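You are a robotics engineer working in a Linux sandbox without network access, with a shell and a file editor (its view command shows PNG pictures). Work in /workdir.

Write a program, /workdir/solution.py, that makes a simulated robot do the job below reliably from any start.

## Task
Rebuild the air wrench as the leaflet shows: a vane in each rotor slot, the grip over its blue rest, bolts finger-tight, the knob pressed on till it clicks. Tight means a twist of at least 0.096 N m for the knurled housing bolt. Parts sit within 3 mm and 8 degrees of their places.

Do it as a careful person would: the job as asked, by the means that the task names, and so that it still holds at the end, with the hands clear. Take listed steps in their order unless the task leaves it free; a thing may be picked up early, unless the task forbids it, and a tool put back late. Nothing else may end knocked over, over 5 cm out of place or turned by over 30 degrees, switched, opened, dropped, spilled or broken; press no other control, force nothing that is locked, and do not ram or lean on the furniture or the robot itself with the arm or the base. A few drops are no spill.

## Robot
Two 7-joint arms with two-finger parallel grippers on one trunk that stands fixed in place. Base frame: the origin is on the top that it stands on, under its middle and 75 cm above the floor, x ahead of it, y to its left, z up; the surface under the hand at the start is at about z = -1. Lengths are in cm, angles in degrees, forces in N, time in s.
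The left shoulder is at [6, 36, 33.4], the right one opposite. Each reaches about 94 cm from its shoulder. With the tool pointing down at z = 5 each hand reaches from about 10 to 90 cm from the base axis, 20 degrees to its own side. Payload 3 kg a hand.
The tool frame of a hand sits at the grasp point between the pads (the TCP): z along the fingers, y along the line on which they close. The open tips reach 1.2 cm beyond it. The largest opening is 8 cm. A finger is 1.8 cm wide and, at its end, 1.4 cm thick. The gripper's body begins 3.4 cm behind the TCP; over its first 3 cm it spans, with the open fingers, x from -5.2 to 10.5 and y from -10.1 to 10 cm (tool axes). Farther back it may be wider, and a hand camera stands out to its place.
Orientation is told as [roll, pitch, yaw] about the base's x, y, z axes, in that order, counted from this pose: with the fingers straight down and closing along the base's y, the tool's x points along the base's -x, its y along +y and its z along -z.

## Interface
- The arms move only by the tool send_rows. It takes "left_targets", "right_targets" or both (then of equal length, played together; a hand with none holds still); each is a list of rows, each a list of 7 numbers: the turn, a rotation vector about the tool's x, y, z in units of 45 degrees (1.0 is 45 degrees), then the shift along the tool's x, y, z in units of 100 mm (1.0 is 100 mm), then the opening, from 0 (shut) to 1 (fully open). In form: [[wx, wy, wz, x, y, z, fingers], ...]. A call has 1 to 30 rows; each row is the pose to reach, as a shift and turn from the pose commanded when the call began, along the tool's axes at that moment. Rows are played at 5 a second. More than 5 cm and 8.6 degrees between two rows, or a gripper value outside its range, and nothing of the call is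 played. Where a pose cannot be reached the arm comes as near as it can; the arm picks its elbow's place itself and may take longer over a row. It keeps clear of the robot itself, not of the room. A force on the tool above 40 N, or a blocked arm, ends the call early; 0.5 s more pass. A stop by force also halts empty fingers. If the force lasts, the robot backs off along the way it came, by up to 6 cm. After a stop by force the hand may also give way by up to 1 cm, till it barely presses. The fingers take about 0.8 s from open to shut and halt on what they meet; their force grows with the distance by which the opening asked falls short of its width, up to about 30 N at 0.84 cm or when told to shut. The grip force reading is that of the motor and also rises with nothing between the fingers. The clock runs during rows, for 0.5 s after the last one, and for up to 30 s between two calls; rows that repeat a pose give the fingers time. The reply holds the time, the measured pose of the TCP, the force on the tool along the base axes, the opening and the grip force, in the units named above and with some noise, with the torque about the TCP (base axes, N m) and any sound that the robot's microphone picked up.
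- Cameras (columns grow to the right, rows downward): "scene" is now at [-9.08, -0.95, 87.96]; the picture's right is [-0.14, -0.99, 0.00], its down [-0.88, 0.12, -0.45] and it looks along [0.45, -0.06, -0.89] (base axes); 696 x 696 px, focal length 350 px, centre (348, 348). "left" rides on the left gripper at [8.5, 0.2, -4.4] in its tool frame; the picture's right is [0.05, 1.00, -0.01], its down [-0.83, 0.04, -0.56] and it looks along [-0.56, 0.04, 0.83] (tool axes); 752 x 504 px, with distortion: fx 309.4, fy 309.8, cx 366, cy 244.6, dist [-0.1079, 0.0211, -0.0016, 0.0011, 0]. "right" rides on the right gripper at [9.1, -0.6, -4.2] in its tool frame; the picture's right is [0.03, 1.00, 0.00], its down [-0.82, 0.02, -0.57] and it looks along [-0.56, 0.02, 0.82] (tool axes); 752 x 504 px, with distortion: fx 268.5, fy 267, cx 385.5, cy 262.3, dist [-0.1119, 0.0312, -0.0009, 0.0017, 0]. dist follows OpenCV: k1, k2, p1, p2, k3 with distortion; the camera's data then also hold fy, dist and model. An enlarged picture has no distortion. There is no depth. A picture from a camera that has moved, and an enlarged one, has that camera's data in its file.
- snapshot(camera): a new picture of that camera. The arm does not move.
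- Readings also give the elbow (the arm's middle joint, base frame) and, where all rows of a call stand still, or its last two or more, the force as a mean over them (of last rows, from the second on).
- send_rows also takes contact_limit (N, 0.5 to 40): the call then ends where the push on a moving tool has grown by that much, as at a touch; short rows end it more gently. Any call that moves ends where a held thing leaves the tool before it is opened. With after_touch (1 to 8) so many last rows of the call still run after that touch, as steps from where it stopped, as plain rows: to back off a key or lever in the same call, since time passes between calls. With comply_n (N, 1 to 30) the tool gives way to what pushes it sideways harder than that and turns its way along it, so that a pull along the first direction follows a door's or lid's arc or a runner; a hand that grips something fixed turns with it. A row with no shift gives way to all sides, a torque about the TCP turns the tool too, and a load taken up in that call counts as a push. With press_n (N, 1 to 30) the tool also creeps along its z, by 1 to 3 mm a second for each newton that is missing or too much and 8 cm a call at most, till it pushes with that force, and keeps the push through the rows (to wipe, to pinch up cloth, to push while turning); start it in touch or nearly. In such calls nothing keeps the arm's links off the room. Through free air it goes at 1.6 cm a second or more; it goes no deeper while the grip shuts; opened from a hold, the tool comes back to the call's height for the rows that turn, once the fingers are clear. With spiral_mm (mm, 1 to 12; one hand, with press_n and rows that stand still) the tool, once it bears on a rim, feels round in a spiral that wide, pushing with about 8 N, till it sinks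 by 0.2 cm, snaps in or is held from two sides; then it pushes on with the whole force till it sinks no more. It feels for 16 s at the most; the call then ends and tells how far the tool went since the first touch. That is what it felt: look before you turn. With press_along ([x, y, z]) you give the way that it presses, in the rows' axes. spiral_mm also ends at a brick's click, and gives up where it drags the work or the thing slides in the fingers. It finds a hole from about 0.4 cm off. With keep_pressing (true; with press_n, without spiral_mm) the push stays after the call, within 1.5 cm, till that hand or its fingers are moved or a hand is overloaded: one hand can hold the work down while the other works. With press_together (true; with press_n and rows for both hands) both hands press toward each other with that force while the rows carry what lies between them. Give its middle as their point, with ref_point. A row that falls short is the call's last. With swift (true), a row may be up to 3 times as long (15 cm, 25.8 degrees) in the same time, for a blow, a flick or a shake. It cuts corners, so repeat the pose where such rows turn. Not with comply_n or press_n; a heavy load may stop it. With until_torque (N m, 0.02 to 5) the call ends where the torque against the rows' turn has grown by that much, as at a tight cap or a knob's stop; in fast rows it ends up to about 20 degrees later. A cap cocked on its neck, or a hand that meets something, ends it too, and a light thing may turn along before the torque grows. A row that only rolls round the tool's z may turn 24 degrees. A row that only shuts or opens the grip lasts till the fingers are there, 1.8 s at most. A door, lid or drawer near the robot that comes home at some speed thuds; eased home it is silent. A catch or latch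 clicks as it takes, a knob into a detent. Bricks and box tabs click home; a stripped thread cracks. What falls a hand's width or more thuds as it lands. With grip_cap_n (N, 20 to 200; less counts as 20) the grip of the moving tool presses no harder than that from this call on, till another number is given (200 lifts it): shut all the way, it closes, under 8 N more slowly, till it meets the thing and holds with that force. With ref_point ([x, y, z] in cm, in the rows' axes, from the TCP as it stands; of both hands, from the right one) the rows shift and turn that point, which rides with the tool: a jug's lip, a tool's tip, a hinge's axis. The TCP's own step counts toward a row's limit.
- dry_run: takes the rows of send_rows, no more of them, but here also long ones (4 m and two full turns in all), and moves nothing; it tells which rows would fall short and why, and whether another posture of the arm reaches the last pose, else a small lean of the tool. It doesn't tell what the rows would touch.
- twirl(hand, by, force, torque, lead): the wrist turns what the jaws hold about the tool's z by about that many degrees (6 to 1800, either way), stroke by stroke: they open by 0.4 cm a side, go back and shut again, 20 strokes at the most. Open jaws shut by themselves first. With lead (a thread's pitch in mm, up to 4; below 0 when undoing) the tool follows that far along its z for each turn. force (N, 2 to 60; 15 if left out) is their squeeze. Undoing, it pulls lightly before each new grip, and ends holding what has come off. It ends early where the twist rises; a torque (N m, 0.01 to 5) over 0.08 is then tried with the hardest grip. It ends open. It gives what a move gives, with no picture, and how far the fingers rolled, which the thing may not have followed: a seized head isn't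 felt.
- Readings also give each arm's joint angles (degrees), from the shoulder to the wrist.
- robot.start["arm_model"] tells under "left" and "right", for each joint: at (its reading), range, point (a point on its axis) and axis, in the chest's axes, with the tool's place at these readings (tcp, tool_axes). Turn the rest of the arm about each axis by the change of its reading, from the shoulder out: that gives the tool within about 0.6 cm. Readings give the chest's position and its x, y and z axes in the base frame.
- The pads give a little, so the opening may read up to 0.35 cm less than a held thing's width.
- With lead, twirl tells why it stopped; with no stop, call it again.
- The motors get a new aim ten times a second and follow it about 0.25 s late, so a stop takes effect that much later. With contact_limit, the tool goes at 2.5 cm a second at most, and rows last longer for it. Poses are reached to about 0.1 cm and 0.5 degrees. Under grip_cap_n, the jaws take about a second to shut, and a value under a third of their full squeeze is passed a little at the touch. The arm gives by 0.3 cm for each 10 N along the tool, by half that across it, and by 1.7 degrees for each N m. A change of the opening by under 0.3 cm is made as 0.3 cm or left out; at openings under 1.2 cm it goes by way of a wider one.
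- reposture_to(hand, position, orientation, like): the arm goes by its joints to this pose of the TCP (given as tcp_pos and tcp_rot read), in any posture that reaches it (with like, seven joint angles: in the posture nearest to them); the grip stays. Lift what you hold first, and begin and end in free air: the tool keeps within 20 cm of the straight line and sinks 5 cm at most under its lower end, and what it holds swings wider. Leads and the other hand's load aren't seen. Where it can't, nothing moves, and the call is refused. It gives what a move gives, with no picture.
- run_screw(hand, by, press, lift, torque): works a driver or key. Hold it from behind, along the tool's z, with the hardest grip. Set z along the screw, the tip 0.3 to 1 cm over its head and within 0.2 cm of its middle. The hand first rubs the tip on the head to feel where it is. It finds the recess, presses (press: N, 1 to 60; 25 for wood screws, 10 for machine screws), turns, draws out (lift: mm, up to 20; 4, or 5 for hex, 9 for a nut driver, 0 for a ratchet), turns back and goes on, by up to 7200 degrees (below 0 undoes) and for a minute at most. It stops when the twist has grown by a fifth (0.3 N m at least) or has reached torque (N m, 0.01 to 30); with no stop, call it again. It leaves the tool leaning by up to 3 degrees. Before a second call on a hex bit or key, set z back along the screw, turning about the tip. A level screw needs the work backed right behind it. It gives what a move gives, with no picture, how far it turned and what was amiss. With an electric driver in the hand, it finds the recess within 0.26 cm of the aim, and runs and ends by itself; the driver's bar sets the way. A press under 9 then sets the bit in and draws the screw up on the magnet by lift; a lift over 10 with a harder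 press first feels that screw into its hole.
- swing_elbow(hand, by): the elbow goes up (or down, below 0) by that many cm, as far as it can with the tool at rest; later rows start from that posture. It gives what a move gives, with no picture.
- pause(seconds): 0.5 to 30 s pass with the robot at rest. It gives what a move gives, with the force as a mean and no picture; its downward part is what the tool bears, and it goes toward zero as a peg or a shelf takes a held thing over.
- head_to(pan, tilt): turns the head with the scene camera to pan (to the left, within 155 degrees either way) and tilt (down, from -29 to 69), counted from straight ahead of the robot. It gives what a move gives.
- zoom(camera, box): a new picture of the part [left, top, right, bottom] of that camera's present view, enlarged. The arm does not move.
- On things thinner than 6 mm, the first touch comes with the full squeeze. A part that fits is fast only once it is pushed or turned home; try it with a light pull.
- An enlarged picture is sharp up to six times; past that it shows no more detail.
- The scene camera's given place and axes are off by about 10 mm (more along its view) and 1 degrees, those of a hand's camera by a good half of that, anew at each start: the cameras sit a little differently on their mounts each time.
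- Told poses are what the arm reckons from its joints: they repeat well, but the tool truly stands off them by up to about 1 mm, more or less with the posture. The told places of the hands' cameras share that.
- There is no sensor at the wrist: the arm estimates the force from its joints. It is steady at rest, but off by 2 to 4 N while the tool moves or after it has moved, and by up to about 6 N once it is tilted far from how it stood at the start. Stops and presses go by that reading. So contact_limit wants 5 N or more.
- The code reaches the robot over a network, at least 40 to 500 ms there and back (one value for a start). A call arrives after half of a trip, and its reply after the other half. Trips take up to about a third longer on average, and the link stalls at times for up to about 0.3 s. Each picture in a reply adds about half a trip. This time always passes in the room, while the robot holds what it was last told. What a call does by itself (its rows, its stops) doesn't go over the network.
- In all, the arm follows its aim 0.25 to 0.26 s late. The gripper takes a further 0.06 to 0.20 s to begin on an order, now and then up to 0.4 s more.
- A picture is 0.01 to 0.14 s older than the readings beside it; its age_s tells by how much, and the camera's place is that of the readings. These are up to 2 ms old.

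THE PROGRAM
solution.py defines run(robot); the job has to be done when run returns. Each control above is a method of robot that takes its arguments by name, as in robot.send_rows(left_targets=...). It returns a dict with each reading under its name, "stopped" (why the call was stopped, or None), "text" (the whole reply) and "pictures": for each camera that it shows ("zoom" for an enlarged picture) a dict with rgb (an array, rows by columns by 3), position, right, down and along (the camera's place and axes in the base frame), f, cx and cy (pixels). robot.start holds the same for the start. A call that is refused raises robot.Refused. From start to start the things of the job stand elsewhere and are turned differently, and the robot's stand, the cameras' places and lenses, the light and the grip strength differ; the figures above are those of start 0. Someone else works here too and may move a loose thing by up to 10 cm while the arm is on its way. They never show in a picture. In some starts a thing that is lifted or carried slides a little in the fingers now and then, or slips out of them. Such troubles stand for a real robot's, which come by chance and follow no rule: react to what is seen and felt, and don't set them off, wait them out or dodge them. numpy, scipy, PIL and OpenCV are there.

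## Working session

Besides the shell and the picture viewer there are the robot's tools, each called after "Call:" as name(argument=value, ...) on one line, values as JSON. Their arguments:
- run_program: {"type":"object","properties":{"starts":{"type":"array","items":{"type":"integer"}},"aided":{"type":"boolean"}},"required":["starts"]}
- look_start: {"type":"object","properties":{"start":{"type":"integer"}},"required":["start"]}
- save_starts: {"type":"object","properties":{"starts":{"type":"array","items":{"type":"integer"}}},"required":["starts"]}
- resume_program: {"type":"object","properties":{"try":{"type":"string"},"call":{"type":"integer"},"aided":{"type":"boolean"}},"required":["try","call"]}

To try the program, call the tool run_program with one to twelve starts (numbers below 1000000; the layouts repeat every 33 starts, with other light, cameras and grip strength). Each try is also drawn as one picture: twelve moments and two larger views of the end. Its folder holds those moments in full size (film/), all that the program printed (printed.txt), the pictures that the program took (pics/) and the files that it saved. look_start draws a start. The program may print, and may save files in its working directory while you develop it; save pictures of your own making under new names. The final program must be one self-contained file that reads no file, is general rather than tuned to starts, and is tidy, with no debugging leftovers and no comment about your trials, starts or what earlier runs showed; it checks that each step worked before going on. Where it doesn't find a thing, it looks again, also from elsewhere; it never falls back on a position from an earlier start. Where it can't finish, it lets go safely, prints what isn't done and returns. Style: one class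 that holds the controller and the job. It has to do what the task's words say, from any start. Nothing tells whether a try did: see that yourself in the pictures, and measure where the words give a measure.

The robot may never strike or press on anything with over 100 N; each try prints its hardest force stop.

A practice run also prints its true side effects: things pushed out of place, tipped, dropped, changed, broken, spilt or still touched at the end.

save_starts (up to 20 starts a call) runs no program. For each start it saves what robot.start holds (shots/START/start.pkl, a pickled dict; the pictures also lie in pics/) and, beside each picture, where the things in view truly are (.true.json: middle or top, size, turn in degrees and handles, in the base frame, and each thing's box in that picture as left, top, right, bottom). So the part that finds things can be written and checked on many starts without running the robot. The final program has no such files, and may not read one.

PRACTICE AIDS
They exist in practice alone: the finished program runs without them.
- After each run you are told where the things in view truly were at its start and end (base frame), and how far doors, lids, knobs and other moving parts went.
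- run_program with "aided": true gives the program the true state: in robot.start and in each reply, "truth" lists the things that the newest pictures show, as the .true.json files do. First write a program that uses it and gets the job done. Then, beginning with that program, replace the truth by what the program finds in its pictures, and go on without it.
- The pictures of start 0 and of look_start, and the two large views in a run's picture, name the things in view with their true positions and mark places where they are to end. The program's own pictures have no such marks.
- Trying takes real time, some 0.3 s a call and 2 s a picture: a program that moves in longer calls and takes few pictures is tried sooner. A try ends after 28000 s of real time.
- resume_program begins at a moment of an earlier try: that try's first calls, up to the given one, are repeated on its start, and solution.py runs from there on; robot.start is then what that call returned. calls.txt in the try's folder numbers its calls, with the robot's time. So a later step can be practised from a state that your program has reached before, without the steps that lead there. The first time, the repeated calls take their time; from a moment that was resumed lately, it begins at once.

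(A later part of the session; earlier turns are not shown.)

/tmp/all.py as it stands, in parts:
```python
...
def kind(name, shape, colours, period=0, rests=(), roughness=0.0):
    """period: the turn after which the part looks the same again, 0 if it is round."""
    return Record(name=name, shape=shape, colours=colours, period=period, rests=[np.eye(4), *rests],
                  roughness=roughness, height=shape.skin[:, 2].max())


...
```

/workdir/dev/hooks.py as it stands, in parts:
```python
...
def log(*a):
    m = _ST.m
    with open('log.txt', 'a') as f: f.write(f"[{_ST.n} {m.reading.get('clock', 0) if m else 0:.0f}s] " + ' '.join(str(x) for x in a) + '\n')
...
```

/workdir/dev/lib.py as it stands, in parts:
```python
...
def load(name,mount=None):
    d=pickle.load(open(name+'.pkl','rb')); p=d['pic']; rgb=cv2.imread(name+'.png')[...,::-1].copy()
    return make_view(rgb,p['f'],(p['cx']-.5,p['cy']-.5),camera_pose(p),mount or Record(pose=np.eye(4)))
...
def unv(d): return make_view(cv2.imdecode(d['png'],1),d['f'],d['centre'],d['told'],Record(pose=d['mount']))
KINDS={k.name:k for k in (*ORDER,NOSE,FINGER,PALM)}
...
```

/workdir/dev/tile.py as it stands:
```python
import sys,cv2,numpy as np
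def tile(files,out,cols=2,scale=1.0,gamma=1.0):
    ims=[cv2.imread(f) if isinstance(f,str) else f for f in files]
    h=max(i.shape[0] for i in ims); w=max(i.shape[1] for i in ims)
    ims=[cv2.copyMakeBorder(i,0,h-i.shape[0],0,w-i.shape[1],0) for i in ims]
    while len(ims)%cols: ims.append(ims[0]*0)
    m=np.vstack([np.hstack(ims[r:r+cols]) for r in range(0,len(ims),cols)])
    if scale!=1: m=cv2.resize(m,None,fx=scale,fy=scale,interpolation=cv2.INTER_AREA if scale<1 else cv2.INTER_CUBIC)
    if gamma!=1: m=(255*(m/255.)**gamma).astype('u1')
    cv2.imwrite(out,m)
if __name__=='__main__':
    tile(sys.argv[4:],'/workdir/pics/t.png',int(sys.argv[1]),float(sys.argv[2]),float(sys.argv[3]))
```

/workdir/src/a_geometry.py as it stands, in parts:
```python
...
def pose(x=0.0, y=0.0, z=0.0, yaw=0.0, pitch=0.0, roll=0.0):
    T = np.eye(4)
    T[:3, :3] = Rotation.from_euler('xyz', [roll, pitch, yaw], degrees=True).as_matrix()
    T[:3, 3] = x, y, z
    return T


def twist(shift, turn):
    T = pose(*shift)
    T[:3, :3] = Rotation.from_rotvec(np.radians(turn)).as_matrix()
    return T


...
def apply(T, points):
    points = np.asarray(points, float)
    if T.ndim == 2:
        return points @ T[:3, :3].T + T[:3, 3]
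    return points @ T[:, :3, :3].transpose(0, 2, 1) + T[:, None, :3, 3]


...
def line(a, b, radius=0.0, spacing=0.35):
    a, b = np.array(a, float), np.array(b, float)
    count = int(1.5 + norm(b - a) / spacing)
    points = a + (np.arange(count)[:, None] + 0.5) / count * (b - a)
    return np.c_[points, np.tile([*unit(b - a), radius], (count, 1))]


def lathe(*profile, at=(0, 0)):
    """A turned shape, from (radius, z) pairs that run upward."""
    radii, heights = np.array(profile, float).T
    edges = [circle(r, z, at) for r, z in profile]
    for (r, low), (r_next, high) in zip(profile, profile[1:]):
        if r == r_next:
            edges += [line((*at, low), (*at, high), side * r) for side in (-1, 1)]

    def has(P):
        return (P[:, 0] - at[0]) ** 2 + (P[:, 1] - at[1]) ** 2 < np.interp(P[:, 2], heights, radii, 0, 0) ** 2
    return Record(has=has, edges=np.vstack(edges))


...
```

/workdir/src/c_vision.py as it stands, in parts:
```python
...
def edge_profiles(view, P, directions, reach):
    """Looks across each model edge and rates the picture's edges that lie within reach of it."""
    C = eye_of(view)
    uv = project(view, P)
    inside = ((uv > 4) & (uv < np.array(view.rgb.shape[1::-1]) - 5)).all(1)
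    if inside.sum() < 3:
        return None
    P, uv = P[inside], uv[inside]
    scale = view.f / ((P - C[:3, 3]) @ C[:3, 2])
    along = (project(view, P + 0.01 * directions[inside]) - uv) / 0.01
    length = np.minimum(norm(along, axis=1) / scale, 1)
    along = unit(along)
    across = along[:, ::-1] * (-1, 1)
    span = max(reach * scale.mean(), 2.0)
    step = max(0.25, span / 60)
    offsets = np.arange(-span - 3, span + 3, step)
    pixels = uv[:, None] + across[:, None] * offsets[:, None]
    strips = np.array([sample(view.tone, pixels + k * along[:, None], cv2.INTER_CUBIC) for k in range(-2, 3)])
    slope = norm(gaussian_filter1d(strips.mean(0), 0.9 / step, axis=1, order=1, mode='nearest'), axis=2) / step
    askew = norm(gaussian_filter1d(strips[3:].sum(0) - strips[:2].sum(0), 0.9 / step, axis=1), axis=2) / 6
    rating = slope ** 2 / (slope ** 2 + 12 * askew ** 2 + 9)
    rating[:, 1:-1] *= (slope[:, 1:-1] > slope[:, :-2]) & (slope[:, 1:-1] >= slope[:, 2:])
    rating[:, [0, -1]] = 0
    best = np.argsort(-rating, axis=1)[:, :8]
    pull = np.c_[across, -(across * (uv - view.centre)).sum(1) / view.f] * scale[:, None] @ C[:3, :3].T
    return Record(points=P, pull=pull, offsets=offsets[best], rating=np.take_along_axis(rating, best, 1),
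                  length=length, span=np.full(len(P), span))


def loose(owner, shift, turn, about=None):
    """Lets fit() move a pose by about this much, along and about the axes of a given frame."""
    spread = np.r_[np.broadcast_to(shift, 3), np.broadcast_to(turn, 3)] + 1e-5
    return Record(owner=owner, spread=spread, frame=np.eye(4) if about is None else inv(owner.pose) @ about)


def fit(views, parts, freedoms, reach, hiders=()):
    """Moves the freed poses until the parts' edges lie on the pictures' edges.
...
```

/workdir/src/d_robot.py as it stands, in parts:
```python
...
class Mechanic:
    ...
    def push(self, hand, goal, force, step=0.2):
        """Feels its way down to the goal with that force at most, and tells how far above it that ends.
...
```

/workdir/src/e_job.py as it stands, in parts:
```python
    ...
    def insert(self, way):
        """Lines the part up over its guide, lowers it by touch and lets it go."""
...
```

```bash
cd /workdir; cat > dev/lg <<'EOF'
#!/bin/bash
# lg run [width] : condensed log
grep -v "  dry \|calibrated\|^  File\|^    \|Traceback" /workdir/runs/$1/log.txt | cut -c1-${2:-230}
EOF
chmod +x dev/lg; for i in 0 4 3; do echo == $i; dev/lg 015_start$i | grep -v "find_parts 9"; done
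```

```text
== 0
[1 0s]    head_to right {'pan': 0, 'tilt': 64} [50.79, -31.87, 32.68] F [-0.1, 0.0, 0.1] gap 8.0 None 
[65 122s] find_parts 10 False van(24.4,-10.2,-0.3|y178.8 l0.8)0.45 van(24.4,-6.6,-0.3|y179.5 l1.6)0.44 van(24.6,0.3,-0.4|y2.8 l0.3)0.41 van(24.5,-3.2,-0.4|y0.3 l0.7)0.40 van(24.6,3.7,-0.4|y3.3 l0.4)0.37 van(24.7,7.3,-0.3|y-1.1 l1.
[79 149s] find_parts 4 False bol(25.0,-32.0,-0.9|y-0.3 l2.1)0.30 pin(34.4,-23.8,-0.9|y-0.0 l0.6)0.39
[79 149s] ===== bearing 0 wall 104
[83 156s] plan bearing (46.68,-7.41,-0.88|y-0.0 l0.0) left cost 5.9 w2.8 pick (46.7,-7.4,0.8|y-40.0 l0.0) put (36.4,-8.7,5.7|y-100.9 l0.0) lift 0.65
[89 170s] close True (46.72,-7.43,-0.90|y-0.0 l0.2) chg (0.04,-0.02,-0.02|-0.0,-0.2,-0.0) sup 0.45
[98 186s] load chg (0.01,0.01,0.01|-0.3,-0.0,0.0) tip [ 0.01 -0.    0.01] sup 0.60 nose 0.60 (0.00,0.02,0.01|0 (-0.01,0.03,-0.02
[105 197s]   push 5N left 0.13: 0.07/0 -0.04/1 -0.24/0 -0.32/2 -0.32/5 -0.32/0 xy [0.01 0.03] Fmax [-2.1, 4.8, 6.4]
[105 197s] let go at (0.01,0.03,-0.32|y29.7 l0.2) F [-0.6, 2.7, 1.7]
[121 219s]   push 25N left 0.70: 0.71/0 0.50/1 0.37/4 0.25/7 0.25/14 0.13/17 -0.21/15 -0.32/18 -0.32/24 -0.32/31 -0.32/-0 xy [0.01 0.04] Fmax [-2.5, 7.2, 29.1]
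[124 221s] SEATED bearing (0.01,0.01,-0.00|-0.2,-0.4,-0.0) in nose (0.00,0.01,-1.10|y30.0 l0.4) sup 0.65
[124 221s] ===== pin 1 wall 159
[128 228s] plan pin (34.43,-23.82,-0.89|y-0.0 l0.6) right cost 0.5 w0.4 pick (34.5,-23.9,3.9|y10.0 l10.3) put (36.4,-11.1,8.7|y89.1 l10.0) lift 0.00
[133 237s] close False (34.43,-23.82,-0.89|y-0.0 l0.6) chg (0.00,0.00,0.00|-0.0,0.0,-0.0) sup 0.39
LookupError: the pin is not where it was

[133 237s] END wall 167 cpu 25
== 4
[1 0s]    head_to right {'pan': 0, 'tilt': 64} [61.24, -28.0, 27.36] F [0.2, -0.2, 0.0] gap 8.0 None 
[65 101s] find_parts 10 False van(22.1,-5.9,0.2|y3.6 l0.7)0.45 van(22.3,-9.4,0.2|y3.3 l0.1)0.42 van(21.9,-2.4,0.2|y3.0 l0.5)0.41 van(21.6,1.0,0.1|y-177.6 l2.3)0.36 van(23.5,5.0,0.2|y93.9 l0.6)0.33 van(21.4,4.5,0.2|y3.5 l1.8)0.31
[81 132s] find_parts 4 False bol(24.8,-34.4,-0.4|y0.1 l1.9)0.33 bol(25.3,-42.4,-0.4|y-0.0 l1.7)0.30 pin(24.7,-30.4,-0.3|y-0.0 l2.8)0.35
[81 132s] ===== bearing 0 wall 100
[83 132s] plan bearing (45.71,9.19,-0.33|y-0.0 l0.1) left cost 3.4 w2.8 pick (45.7,9.2,1.3|y-10.0 l0.1) put (34.4,-10.4,6.3|y-106.4 l0.0) lift 0.65
[89 144s] close True (45.63,9.20,-0.36|y-0.1 l0.2) chg (-0.08,0.01,-0.03|-0.2,-0.0,-0.1) sup 0.69
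[103 167s] load chg (0.05,0.02,-0.03|0.2,0.1,-0.1) tip [ 0.05  0.02 -0.03] sup 0.67 nose 0.64 (0.01,0.02,0.05|0 (0.01,0.03,-0.10|
[109 173s]   push 5N left 0.06: 0.11/1 -0.07/0 -0.18/1 -0.39/-0 xy [-0.01  0.04] Fmax [0.2, 0.0, 2.8]
[109 173s] let go at (-0.01,0.04,-0.39|y-10.1 l0.3) F [0.0, -0.3, 0.8]
[124 190s]   push 25N left 0.82: 0.66/-0 0.46/1 0.36/5 0.27/9 0.21/14 -0.09/12 -0.26/14 -0.26/21 -0.27/27 -0.27/0 xy [0.02 0.08] Fmax [-3.8, 3.4, 26.3]
[127 191s] SEATED bearing (0.01,0.01,0.00|0.1,-0.3,0.0) in nose (0.01,0.01,-1.10|y-10.0 l0.3) sup 0.69
[127 191s] ===== pin 1 wall 146
[131 198s] plan pin (24.70,-30.35,-0.29|y-0.0 l2.8) left cost 3.4 w0.4 pick (24.5,-30.5,6.1|y-110.2 l7.7) put (34.6,-12.8,10.8|y173.6 l10.0) lift 0.00
[136 204s] close True (24.60,-30.51,-0.30|y-1.1 l1.0) chg (-0.10,-0.16,-0.01|-1.5,1.2,-1.1) sup 0.55
[147 222s] load chg (0.01,0.11,-0.07|-0.0,0.3,-0.1) tip [-0.02  0.1  -0.07] sup 0.56 nose 0.80 (0.05,-0.02,0.00| (0.03,0.03,-0.09|
[151 225s] load chg (0.01,0.00,-0.00|-0.0,0.1,-0.1) tip [ 0. -0. -0.] sup 0.62 nose 0.80 (0.05,-0.01,0.00| (0.04,0.03,-0.11|
[159 234s]   push 5N left 0.22: 0.07/0 -0.13/-1 -0.22/1 -0.39/0 -0.45/2 -0.47/6 -0.47/0 xy [2.46 0.06] Fmax [-2.4, 1.9, 6.0]
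[165 240s]   push 25N left 0.06: -0.52/6 -0.65/10 -0.79/15 -1.11/14 -1.24/15 -1.24/-0 xy [2.46 0.05] Fmax [0.7, 1.3, 18.2]
[165 240s] let go at (2.46,0.05,-1.24|y10.2 l0.3) F [0.3, 0.6, 2.1]
[177 252s]   push 25N left 1.61: 5.56/0 5.51/5 5.49/11 5.48/17 5.48/23 5.47/29 5.52/1 xy [2.4  0.02] Fmax [0.5, 1.3, 25.3]
[180 254s] SEATED pin (0.02,-0.01,0.19|-0.5,-0.5,-0.0) in nose (2.44,-0.00,-1.11|y10.0 l0.7) sup 0.56
[180 254s] ===== front plate 2 wall 201
[184 254s] plan front plate (33.36,29.77,-0.33|y168.0 l0.4) left cost 4.1 w5.6 pick (33.3,29.7,1.2|y-152.0 l19.7) put (34.4,-10.4,7.0|y-46.4 l20.0) lift 0.16
[189 263s] close True (33.35,29.90,-0.38|y168.3 l0.1) chg (0.03,-0.12,-0.05|0.2,-0.1,0.3) sup 0.81
[202 282s] load chg (0.07,-0.07,0.05|-0.0,0.1,0.1) tip [ 0.07 -0.07  0.05] sup 0.74 nose 0.73 (-0.05,0.11,0.00| (0.03,0.04,-0.10|
[209 290s]   push 5N left 0.01: 5.69/0 5.53/0 5.39/0 5.23/0 5.09/0 4.93/0 xy [-0.01  0.08] Fmax [1.7, -1.8, -0.6]
[226 306s]   push 8N left -0.03: 4.65/1 4.32/-0 4.00/-1 3.78/1 3.43/0 3.12/-0 2.89/2 2.55/1 2.24/0 1.88/-1 1.66/1 1.31/-0 1.02/-0 0.78/1 0.41/-0 0.16/1 -0.17/0 xy [0.03 0.02] Fmax [2.9, -2.6, -2.3]
[226 306s] let go at (0.03,0.02,-0.17|y-0.3 l0.0) F [-0.2, 1.6, -0.1]
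[231 310s] SEATED front plate (0.03,0.03,-0.01|0.0,0.0,-0.7) in nose (0.03,0.03,-0.31|y-0.7 l0.0) sup 0.74
[231 310s] ===== rotor 3 wall 246
[235 315s] plan rotor (47.74,-23.17,-0.34|y-3.7 l0.4) right cost 0.0 w4 pick (47.7,-23.2,5.7|y66.3 l0.4) put (34.4,-10.4,10.1|y73.6 l0.0) lift 0.00
[240 323s] close True (47.69,-23.12,-0.35|y-2.1 l0.1) chg (-0.05,0.04,-0.02|-0.5,0.2,1.6) sup 0.47
[251 339s] load chg (-0.08,-0.01,0.08|-0.4,0.1,-0.3) tip [-0.09 -0.06  0.08] sup 0.50 nose 0.77 (-0.01,-0.02,-0.0 (-0.05,0.06,0.02|
[256 343s] load chg (-0.02,0.01,0.02|0.0,-0.0,-0.0) tip [-0.02  0.02  0.02] sup 0.51 nose 0.77 (0.00,-0.02,-0.12 (-0.05,0.06,0.01|
[268 357s]   push 5N left 0.02: 3.50/1 3.35/1 3.18/0 3.00/-1 2.87/-0 2.75/0 xy [0.01 0.03] Fmax [-0.8, 0.7, -5.1]
[287 375s]   push 8N left 0.06: 2.43/-0 2.14/0 1.86/1 1.52/-0 1.25/0 1.01/2 0.64/0 0.33/-0 0.01/-1 -0.18/2 -0.53/1 -0.85/0 -1.14/1 -1.45/0 -1.59/2 -1.59/4 -1.59/7 -1.59/9 -1.59/-0 xy [ 0.01 -0.01] Fmax [-2.8, -1.0, 6.4]
[287 375s] let go at (0.01,-0.01,-1.59|y89.9 l0.3) F [0.5, 0.2, -2.3]
[292 379s] SEATED rotor (-0.02,-0.04,0.04|-0.1,0.1,-0.1) in nose (0.04,-0.02,-1.61|y89.9 l0.1) sup 0.52
[292 379s] ===== cylinder 4 wall 313
[299 386s] plan cylinder (19.04,27.09,-0.37|y43.6 l0.3) right cost 4.0 w5.6 pick (19.2,27.1,3.6|y-166.5 l19.8) put (34.3,-10.5,10.2|y63.6 l20.0) lift 0.00
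[304 394s] close True (19.01,27.24,-0.44|y43.5 l0.1) chg (0.09,0.13,-0.08|0.2,0.2,-0.0) sup 0.80
[309 401s]    send_rows right {} [19.18, 27.23, 16.34] F [-0.7, -0.4, -3.5] gap 5.55 None {'right hand out of reach, approached as far as the arm can': 'row 4 (row 4: the arm would meet the other arm; short by 2.3 cm and 0.0 degre
RuntimeError: the right arm was stopped on its way

[309 403s] END wall 329 cpu 32
== 3
[1 0s]    head_to right {'pan': 0, 'tilt': 64} [48.43, 2.84, 34.55] F [0.1, 0.4, 0.1] gap 8.0 None 
[65 107s] find_parts 10 False van(22.7,18.4,-0.2|y177.2 l0.7)0.46 van(22.5,15.0,-0.2|y179.7 l0.3)0.45 van(22.4,11.5,-0.2|y177.3 l0.2)0.44 van(22.2,7.8,-0.2|y177.0 l2.3)0.39 van(22.1,4.5,-0.2|y-2.9 l0.6)0.36
[78 130s] find_parts 5 False bol(21.8,-21.2,-0.7|y0.2 l1.8)0.35 bol(22.0,-17.3,-0.7|y0.2 l1.6)0.34 bol(21.4,-25.3,-0.7|y-0.0 l2.6)0.32 pin(22.2,-13.3,-0.7|y0.3 l1.0)0.43
[78 130s] ===== bearing 0 wall 97
[82 141s] plan bearing (28.92,23.13,-0.71|y-0.0 l0.2) right cost 4.2 w2.8 pick (28.9,23.1,0.9|y90.0 l0.2) put (34.1,5.7,5.9|y97.0 l0.0) lift 0.65
[88 153s] close True (29.03,23.17,-0.73|y0.4 l0.3) chg (0.11,0.05,-0.01|-0.3,-0.1,0.4) sup 0.43
[102 175s] load chg (0.03,-0.00,-0.02|-0.2,-0.2,-0.0) tip [ 0.03 -0.01 -0.02] sup 0.62 nose 0.64 (0.03,0.04,-0.01| (0.10,-0.01,-0.03
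[111 186s]   push 5N left 0.05: 0.08/0 -0.11/-1 -0.22/0 -0.36/0 -0.37/3 -0.40/4 -0.40/0 xy [0.02 0.  ] Fmax [-1.2, -0.5, 4.7]
[111 186s] let go at (0.02,0.00,-0.40|y99.9 l0.3) F [-0.8, 0.7, 0.2]
[127 205s]   push 25N left 0.76: 0.63/-1 0.43/0 0.35/4 0.30/9 0.20/13 0.13/18 -0.11/18 -0.34/18 -0.34/25 -0.34/31 -0.34/0 xy [0.   0.04] Fmax [-0.9, -1.2, 29.1]
[130 206s] SEATED bearing (0.01,0.01,-0.00|0.2,0.0,0.0) in nose (-0.01,0.01,-1.10|y100.0 l0.2) sup 0.62
[130 206s] ===== pin 1 wall 154
[132 206s] plan pin (22.23,-13.31,-0.70|y0.3 l1.0) right cost 1.8 w0.4 pick (22.1,-13.2,4.1|y90.1 l20.3) put (34.0,3.3,8.8|y87.0 l20.0) lift 0.00
[137 216s] close True (22.07,-13.35,-0.76|y0.2 l0.3) chg (-0.16,-0.04,-0.06|0.1,1.2,-0.1) sup 0.58
[145 228s] load chg (0.19,-0.10,0.10|-0.0,1.9,-0.0) tip [ 0.04 -0.1   0.05] sup 0.40 nose 0.69 (0.01,-0.00,0.01| (0.11,-0.00,-0.02
[149 231s] load chg (0.20,-0.06,0.06|0.8,2.2,0.1) tip [0.03 0.   0.01] sup 0.41 nose 0.69 (0.01,0.02,0.02|- (0.11,-0.00,-0.01
[154 235s] load chg (-0.13,0.01,0.03|-0.7,-4.0,-0.1) tip [ 0.17 -0.05  0.16] sup 0.37 nose 0.68 (0.00,0.00,0.00|- (0.11,0.01,-0.01|
[159 240s] load chg (0.06,0.01,-0.05|0.5,3.3,0.2) tip [-0.19  0.05 -0.15] sup 0.43 nose 0.68 (0.01,0.03,-0.00| (0.11,0.00,-0.01|
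[170 254s]   push 5N left 0.21: 0.08/1 -0.11/-0 -0.21/1 -0.36/1 -0.41/4 -0.49/5 -0.50/-0 xy [2.41 0.05] Fmax [-1.1, 1.0, 4.9]
[177 262s]   push 25N left 0.21: -0.52/7 -0.71/9 -0.87/13 -1.08/15 -1.09/20 -1.09/26 -1.09/0 xy [2.39 0.04] Fmax [-0.3, -3.0, 28.9]
[177 262s] let go at (2.39,0.04,-1.09|y90.1 l0.3) F [1.2, 3.6, 1.7]
[190 277s]   push 25N left 1.39: 5.81/1 5.56/1 5.46/5 5.43/10 5.42/16 5.41/22 5.40/28 5.46/1 xy [2.46 0.02] Fmax [-0.2, 0.0, 28.9]
[193 278s] SEATED pin (-0.01,0.01,0.30|0.7,-0.3,-0.0) in nose (2.41,-0.01,-1.00|y90.0 l0.8) sup 0.34
[193 278s] ===== front plate 2 wall 217
[197 285s] plan front plate (28.39,36.37,-0.71|y57.1 l0.2) right cost 4.4 w5.6 pick (28.4,36.4,0.9|y-132.9 l19.9) put (34.1,5.6,6.6|y77.0 l20.0) lift 0.16
[202 293s] close True (28.54,36.53,-0.80|y56.7 l0.5) chg (0.22,-0.03,-0.08|-0.3,-0.4,-0.4) sup 0.68
[216 318s] load chg (-0.04,-0.01,0.03|-0.3,-0.1,-0.3) tip [-0.03 -0.02  0.03] sup 0.61 nose 0.65 (0.02,0.03,0.04|- (0.10,0.01,-0.01|
[228 333s]   push 5N left 0.06: 5.60/-1 5.51/1 5.47/3 5.29/3 5.12/2 4.94/1 xy [ 0.01 -0.05] Fmax [0.7, 0.7, 1.8]
[245 352s]   push 8N left 0.68: 4.68/2 4.42/3 3.95/-1 3.71/1 3.40/0 3.10/0 2.79/0 2.47/-0 2.19/0 1.93/1 1.63/1 1.33/1 1.05/2 0.80/3 0.57/5 0.53/11 0.54/0 xy [-0.15 -0.03] Fmax [1.7, 2.4, 8.7]
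[249 356s] load chg (0.15,0.04,-0.04|0.7,-3.8,-0.2) tip [ 0.24  0.05 -0.  ] sup 0.11 nose 0.65 (-0.00,0.03,0.04| (0.10,0.02,-0.02|
[255 362s] load chg (0.21,-0.08,-0.02|-1.3,-7.1,-1.6) tip [ 0.37 -0.14  0.08] sup 0.12 nose 0.65 (0.01,0.01,0.04|- (0.09,0.02,-0.01|
[260 367s] load chg (-0.08,-0.04,0.11|-0.2,4.1,-1.8) tip [-0.18 -0.07  0.03] sup 0.13 nose 0.64 (-0.01,0.02,0.04| (0.09,0.02,-0.01|
[264 370s] load chg (-0.00,-0.02,-0.02|3.0,-3.2,-0.4) tip [0.07 0.03 0.03] sup 0.11 nose 0.64 (-0.01,0.01,0.05| (0.09,0.02,-0.01|
[273 382s]   push 5N left 0.04: 5.65/0 5.52/1 5.37/1 5.21/0 5.02/-1 4.93/0 xy [ 0.07 -0.04] Fmax [-0.2, -1.7, -3.8]
[289 400s]   push 8N left 0.94: 4.61/-0 4.36/1 4.02/0 3.71/-0 3.40/-0 3.11/-0 2.84/1 2.53/0 2.25/1 1.94/1 1.66/1 1.39/2 1.13/3 0.88/4 0.80/10 0.83/1 xy [-0.07 -0.07] Fmax [-0.1, 1.1, 7.3]
[293 404s] load chg (-0.17,0.12,0.04|-2.4,-0.2,-2.7) tip [-0.18  0.02  0.05] sup 0.11 nose 0.64 (0.00,0.03,0.05|- (0.09,0.02,-0.01|
[298 409s] load chg (0.07,0.03,-0.06|-1.0,0.1,-1.7) tip [ 0.06 -0.01 -0.06] sup 0.12 nose 0.64 (0.02,0.05,0.07|- (0.09,0.02,-0.02|
[304 415s] load chg (-0.08,-0.08,0.10|0.0,0.2,2.7) tip [-0.08 -0.04  0.1 ] sup 0.12 nose 0.64 (-0.00,0.03,0.01| (0.10,0.02,-0.01|
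[313 425s] load chg (0.17,-0.03,-0.06|-1.2,0.8,-0.2) tip [ 0.15 -0.06 -0.07] sup 0.13 nose 0.63 (0.00,0.01,0.04|0 (0.10,0.02,-0.04|
[321 435s]   push 5N left 0.05: 5.64/-0 5.49/-0 5.37/0 5.21/0 5.02/-1 4.95/0 xy [0.11 0.07] Fmax [-2.0, -0.6, -2.7]
[337 453s]   push 8N left 0.94: 4.64/0 4.33/-0 4.05/0 3.73/-0 3.43/-0 3.15/0 2.80/-1 2.52/-0 2.23/-0 1.93/-0 1.68/1 1.34/0 1.05/0 0.83/2 0.80/9 0.81/0 xy [-0.07 -0.05] Fmax [-2.2, 1.7, 9.1]
[341 457s] load chg (-0.09,0.03,0.06|-1.6,0.9,1.9) tip [-0.1   0.03  0.05] sup 0.12 nose 0.64 (0.01,0.01,0.06|- (0.09,0.02,-0.01|
[346 462s] load chg (-0.10,0.10,-0.03|0.4,-3.0,-1.2) tip [-0.04  0.09  0.02] sup 0.11 nose 0.64 (0.02,0.02,0.06|- (0.09,0.02,-0.02|
[350 465s] load chg (0.04,-0.06,-0.04|-0.0,0.1,0.3) tip [ 0.04 -0.05 -0.04] sup 0.12 nose 0.64 (-0.01,0.01,0.06| (0.10,0.02,-0.04|
[359 476s]   push 5N left 0.00: 5.69/1 5.53/0 5.31/-1 5.18/-1 5.04/-1 4.92/-1 xy [0.18 0.08] Fmax [-1.1, 0.9, -2.5]
[375 494s]   push 8N left 1.02: 4.60/-1 4.36/0 4.00/-1 3.75/0 3.45/0 3.15/0 2.83/-0 2.57/1 2.26/0 1.96/0 1.64/-0 1.36/0 1.08/1 0.91/4 0.88/11 0.88/0 xy [-0.04 -0.02] Fmax [-1.1, 0.5, 11.4]
RuntimeError: the front plate does not go in

[376 497s] END wall 428 cpu 32
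```

```bash
cd /workdir; rm -f pics/t.png; python3 dev/tile.py 1 0.9 1 runs/015_start3/o0149_loadpin.jpg runs/015_start3/o0216_load*.jpg runs/015_start3/o0249_load*.jpg; python3 - <<'EOF'
import sys; sys.path.insert(0,'/workdir/dev')
from tile import tile
tile(['runs/015_start0/o0079_find.jpg','runs/015_start4/o0081_find.jpg'],'pics/u.png',1,.5)
EOF
```

```text
(no output)
```

View /workdir/pics/t.png

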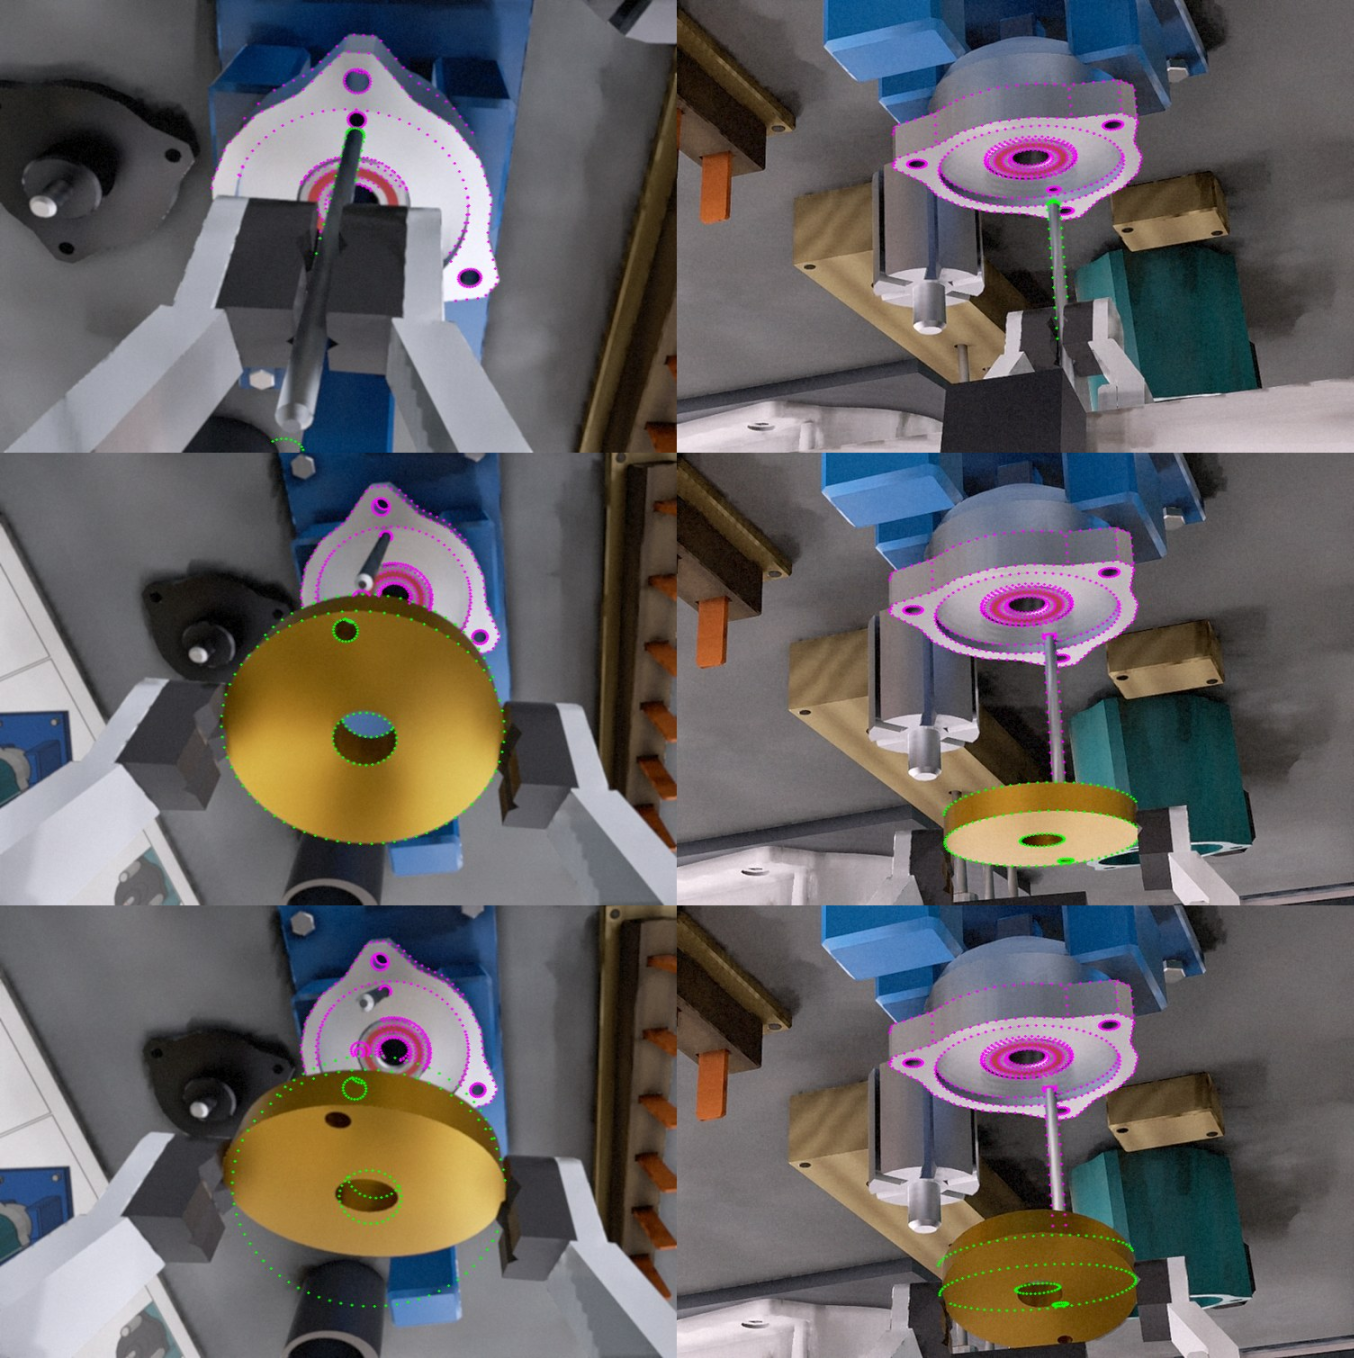

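View /workdir/pics/u.png

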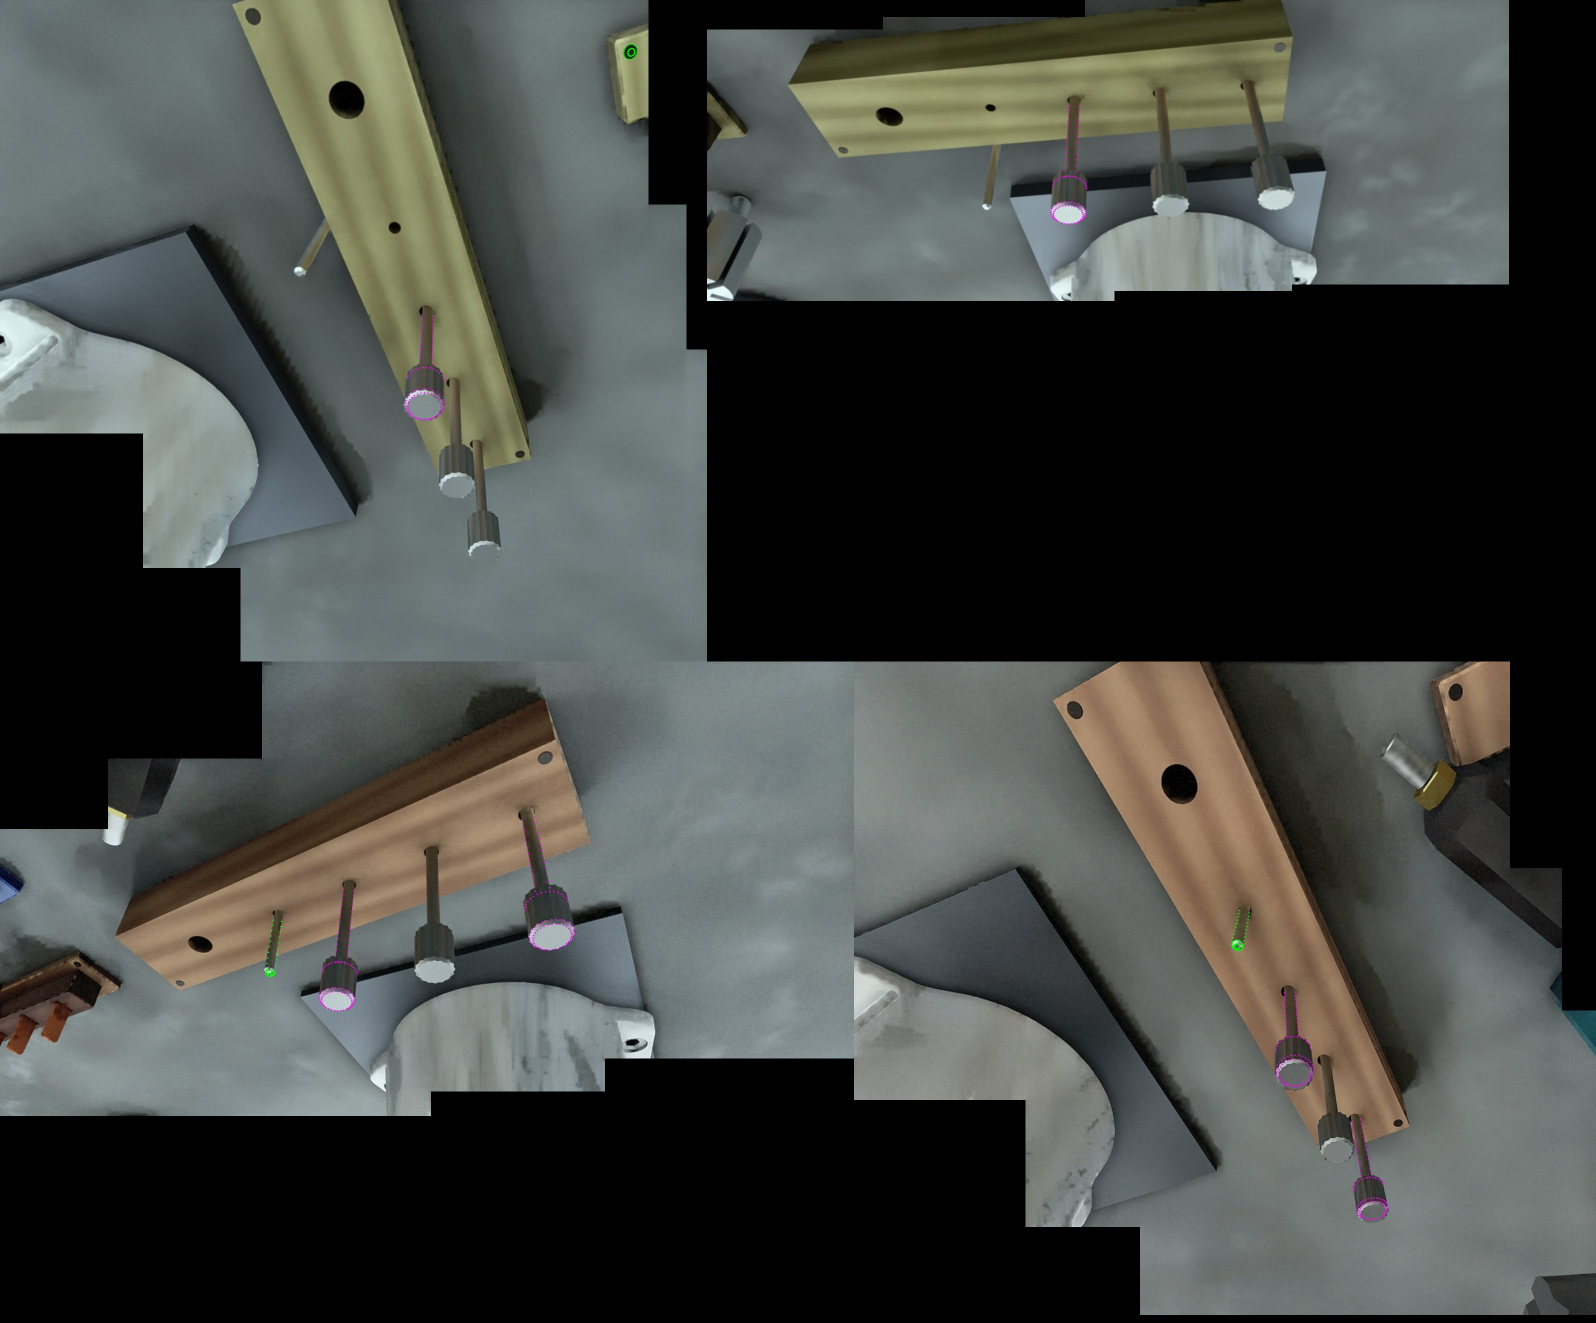

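```bash
cd /workdir
cat >> dev/lib.py <<'EOF'
def unp(p): return Record(kind=KINDS[p['kind']],pose=p['pose'],buried=p['buried'],**p['rest'])
def work(f,raw=False):
    d=pickle.load(open(f,'rb')); vs=[unv(v) for v in d['views']]; hs=[unp(p) for p in d['hiders']]
    if raw:
        for v,w in zip(vs,d['views']): v.told.pose=w['raw']
    return vs,hs,d['H']
def found(f):
    vs,ms,wanted,bench,fallen=pickle.load(open(f,'rb')); vs=[unv(v) for v in vs]
    return vs,[np.unpackbits(m)[:v.rgb[...,0].size].reshape(v.rgb.shape[:2])>0 for m,v in zip(ms,vs)],[KINDS[k] for k in wanted],bench,fallen
EOF
cat > dev/t5.py <<'EOF'
from lib import *
rng=np.random.default_rng(0)
for f in sys.argv[1:]:
    vs,hs,H=work(f); part=hs[-4]; P0=part.pose; N=inv(hs[0].pose); out=[]; t=time.time()
    for k in range(16):
        c=pose(z=part.kind.height/2)
        part.pose=P0@c@twist(rng.normal(0,.12,3),rng.normal(0,1.5,3))@inv(c)
        fit(vs,[part],[loose(part,.3,4,part.pose@c)],.5 if k%2 else .25,hs)
        out.append((part.support,*apply(N@part.pose,(0,0,0)),*apply(N@part.pose,(0,0,part.kind.height))[:2]))
    out=np.array(sorted(out,reverse=True)); same=abs(out[:,1:]-out[0,1:]).max(1)<.04
    print(f[-20:],part.kind.name,out[0].round(2),'same',same.sum(),'sd',out[same,1:].std(0).max().round(3),'next',out[~same][:1].round(2),f'{(time.time()-t)/16:.2f}s')
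EOF
cd dev; export OMP_NUM_THREADS=1; F="../runs/015_start3/w01[3-9]*.pkl ../runs/015_start3/w0216.pkl ../runs/015_start4/w0[12]*.pkl"; python3 t5.py $F; python3 - <<'EOF'
p='/workdir/src/c_vision.py'; s=open(p).read()
s=s.replace("offsets = np.arange(-span - 3, span + 3, step)","offsets = np.arange(-span - 7, span + 7, step)")
s=s.replace("""    slope = norm(gaussian_filter1d(strips.mean(0), 0.9 / step, axis=1, order=1, mode='nearest'), axis=2) / step
""","""    sharp, soft = (norm(gaussian_filter1d(strips.mean(0), blur / step, axis=1, order=1, mode='nearest'), axis=2) / step
                   for blur in (0.9, 3))
    slope = 1.6 * np.maximum(sharp - soft, 0)
""")
s=s.replace("(slope[:, 1:-1] > slope[:, :-2]) & (slope[:, 1:-1] >= slope[:, 2:])","(sharp[:, 1:-1] > sharp[:, :-2]) & (sharp[:, 1:-1] >= sharp[:, 2:])")
s=s.replace("    rating[:, [0, -1]] = 0\n","    rating[:, abs(offsets) > span + 3] = 0\n")
open(p,'w').write(s)
p='/workdir/src/a_geometry.py'; s=open(p).read()
s=s.replace("line((*at, low), (*at, high), side * r) for","line((*at, low), (*at, high), side * r, 0.15) for")
open(p,'w').write(s)
EOF
echo; python3 t5.py $F
```

```text
015_start3/w0130.pkl bearing [ 0.62 -0.01  0.01 -1.1  -0.01  0.01] same 15 sd 0.0 next [[ 0.21 -0.01 -0.27 -1.08 -0.02 -0.27]] 0.10s
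015_start3/w0145.pkl pin [0.48 2.31 0.06 0.7  1.96 0.17] same 2 sd 0.004 next [[0.45 2.29 0.05 0.7  2.4  0.09]] 0.04s
015_start3/w0149.pkl pin [ 0.42  2.32 -0.04  0.16  2.65 -0.03] same 2 sd 0.002 next [[ 0.41  2.33 -0.04  0.16  2.1   0.1 ]] 0.04s
015_start3/w0154.pkl pin [ 0.43  2.39 -0.05  0.19  2.55 -0.07] same 6 sd 0.004 next [[ 0.38  2.59 -0.11  0.11  2.4  -0.02]] 0.04s
015_start3/w0159.pkl pin [ 0.45  2.64 -0.09  0.11  2.28 -0.04] same 6 sd 0.006 next [[ 0.4   2.62 -0.1   0.11  2.7  -0.11]] 0.04s
015_start3/w0193.pkl pin [ 0.36  2.31  0.02 -1.04  2.62 -0.08] same 1 sd 0.0 next [[ 0.34  2.4  -0.   -0.98  2.43 -0.03]] 0.04s
015_start3/w0216.pkl front plate [0.61 0.11 0.01 6.3  0.11 0.  ] same 16 sd 0.0 next [] 0.07s
015_start4/w0103.pkl bearing [ 0.69  0.02 -0.    0.72  0.02 -0.01] same 16 sd 0.0 next [] 0.09s
015_start4/w0127.pkl bearing [ 0.71  0.01  0.01 -1.1   0.01  0.  ] same 16 sd 0.0 next [] 0.10s
015_start4/w0147.pkl pin [ 0.57  2.52 -0.04  0.62  2.51 -0.08] same 14 sd 0.001 next [[ 0.45  2.53 -0.06  0.57  1.85 -0.26]] 0.04s
015_start4/w0151.pkl pin [0.63 2.41 0.01 0.22 2.37 0.01] same 14 sd 0.001 next [[ 0.45  2.42  0.01  0.21  1.9  -0.13]] 0.04s
015_start4/w0180.pkl pin [ 0.57  2.44 -0.   -1.11  2.37  0.04] same 15 sd 0.001 next [[ 0.34  2.44 -0.02 -0.84  2.36  0.06]] 0.04s
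015_start4/w0202.pkl front plate [ 0.75  0.11 -0.02  6.37  0.11 -0.02] same 16 sd 0.001 next [] 0.07s
015_start4/w0231.pkl front plate [ 0.74  0.03  0.03 -0.31  0.03  0.03] same 15 sd 0.0 next [[ 0.35 -0.25 -0.07 -0.44 -0.25 -0.08]] 0.07s
015_start4/w0251.pkl rotor [ 0.5   0.15  0.02  4.31  0.12 -0.  ] same 16 sd 0.001 next [] 0.13s
015_start4/w0256.pkl rotor [ 0.51  0.06 -0.04  3.65  0.05  0.01] same 16 sd 0.001 next [] 0.12s
015_start4/w0292.pkl rotor [ 0.52  0.04 -0.02 -1.61  0.03 -0.02] same 15 sd 0.0 next [[ 0.19  0.04 -0.19 -1.58  0.06  0.35]] 0.14s

015_start3/w0130.pkl bearing [ 0.62 -0.01  0.01 -1.1  -0.01  0.01] same 15 sd 0.0 next [[ 0.2  -0.03 -0.26 -1.08 -0.03 -0.26]] 0.14s
015_start3/w0145.pkl pin [0.53 2.31 0.06 0.7  1.85 0.19] same 2 sd 0.003 next [[0.47 2.3  0.05 0.7  2.07 0.15]] 0.07s
015_start3/w0149.pkl pin [ 0.45  2.34 -0.04  0.16  2.1   0.1 ] same 2 sd 0.016 next [[ 0.45  2.32 -0.04  0.16  2.64 -0.03]] 0.06s
015_start3/w0154.pkl pin [ 0.44  2.58 -0.11  0.11  2.28  0.  ] same 1 sd 0.0 next [[ 0.43  2.7  -0.13  0.06  2.19  0.02]] 0.06s
015_start3/w0159.pkl pin [ 0.47  2.51 -0.08  0.17  2.3  -0.04] same 2 sd 0.019 next [[ 0.45  2.44 -0.07  0.2   2.3  -0.03]] 0.06s
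015_start3/w0193.pkl pin [ 0.47  2.21  0.03 -1.08  2.81 -0.11] same 2 sd 0.001 next [[ 0.39  2.39  0.   -1.01  2.51 -0.06]] 0.08s
015_start3/w0216.pkl front plate [0.6  0.11 0.01 6.3  0.11 0.  ] same 16 sd 0.001 next [] 0.11s
015_start4/w0103.pkl bearing [ 0.69  0.02 -0.    0.72  0.02 -0.01] same 16 sd 0.0 next [] 0.14s
015_start4/w0127.pkl bearing [ 0.7   0.01  0.01 -1.1   0.01  0.  ] same 16 sd 0.0 next [] 0.14s
015_start4/w0147.pkl pin [ 0.64  2.53 -0.04  0.62  2.51 -0.08] same 11 sd 0.0 next [[ 0.43  2.53 -0.05  0.58  2.01 -0.22]] 0.07s
015_start4/w0151.pkl pin [0.63 2.41 0.   0.23 2.37 0.02] same 12 sd 0.0 next [[ 0.41  2.42 -0.    0.21  1.77 -0.16]] 0.07s
015_start4/w0180.pkl pin [ 0.61  2.44 -0.01 -1.1   2.37  0.04] same 14 sd 0.0 next [[ 0.48  2.43 -0.02 -0.76  2.38  0.07]] 0.08s
015_start4/w0202.pkl front plate [ 0.76  0.11 -0.02  6.37  0.11 -0.02] same 16 sd 0.001 next [] 0.10s
015_start4/w0231.pkl front plate [ 0.76  0.03  0.03 -0.31  0.03  0.03] same 13 sd 0.0 next [[ 0.4  -0.23 -0.05 -0.43 -0.23 -0.05]] 0.10s
015_start4/w0251.pkl rotor [0.51 0.14 0.01 4.31 0.12 0.  ] same 15 sd 0.001 next [[ 0.2  -0.38 -0.    4.14 -0.23 -0.03]] 0.19s
015_start4/w0256.pkl rotor [ 0.52  0.07 -0.04  3.65  0.05  0.01] same 16 sd 0.001 next [] 0.19s
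015_start4/w0292.pkl rotor [ 0.52  0.04 -0.02 -1.61  0.03 -0.02] same 15 sd 0.001 next [[ 0.15  0.01 -0.2  -1.6   0.11  0.38]] 0.20s
```

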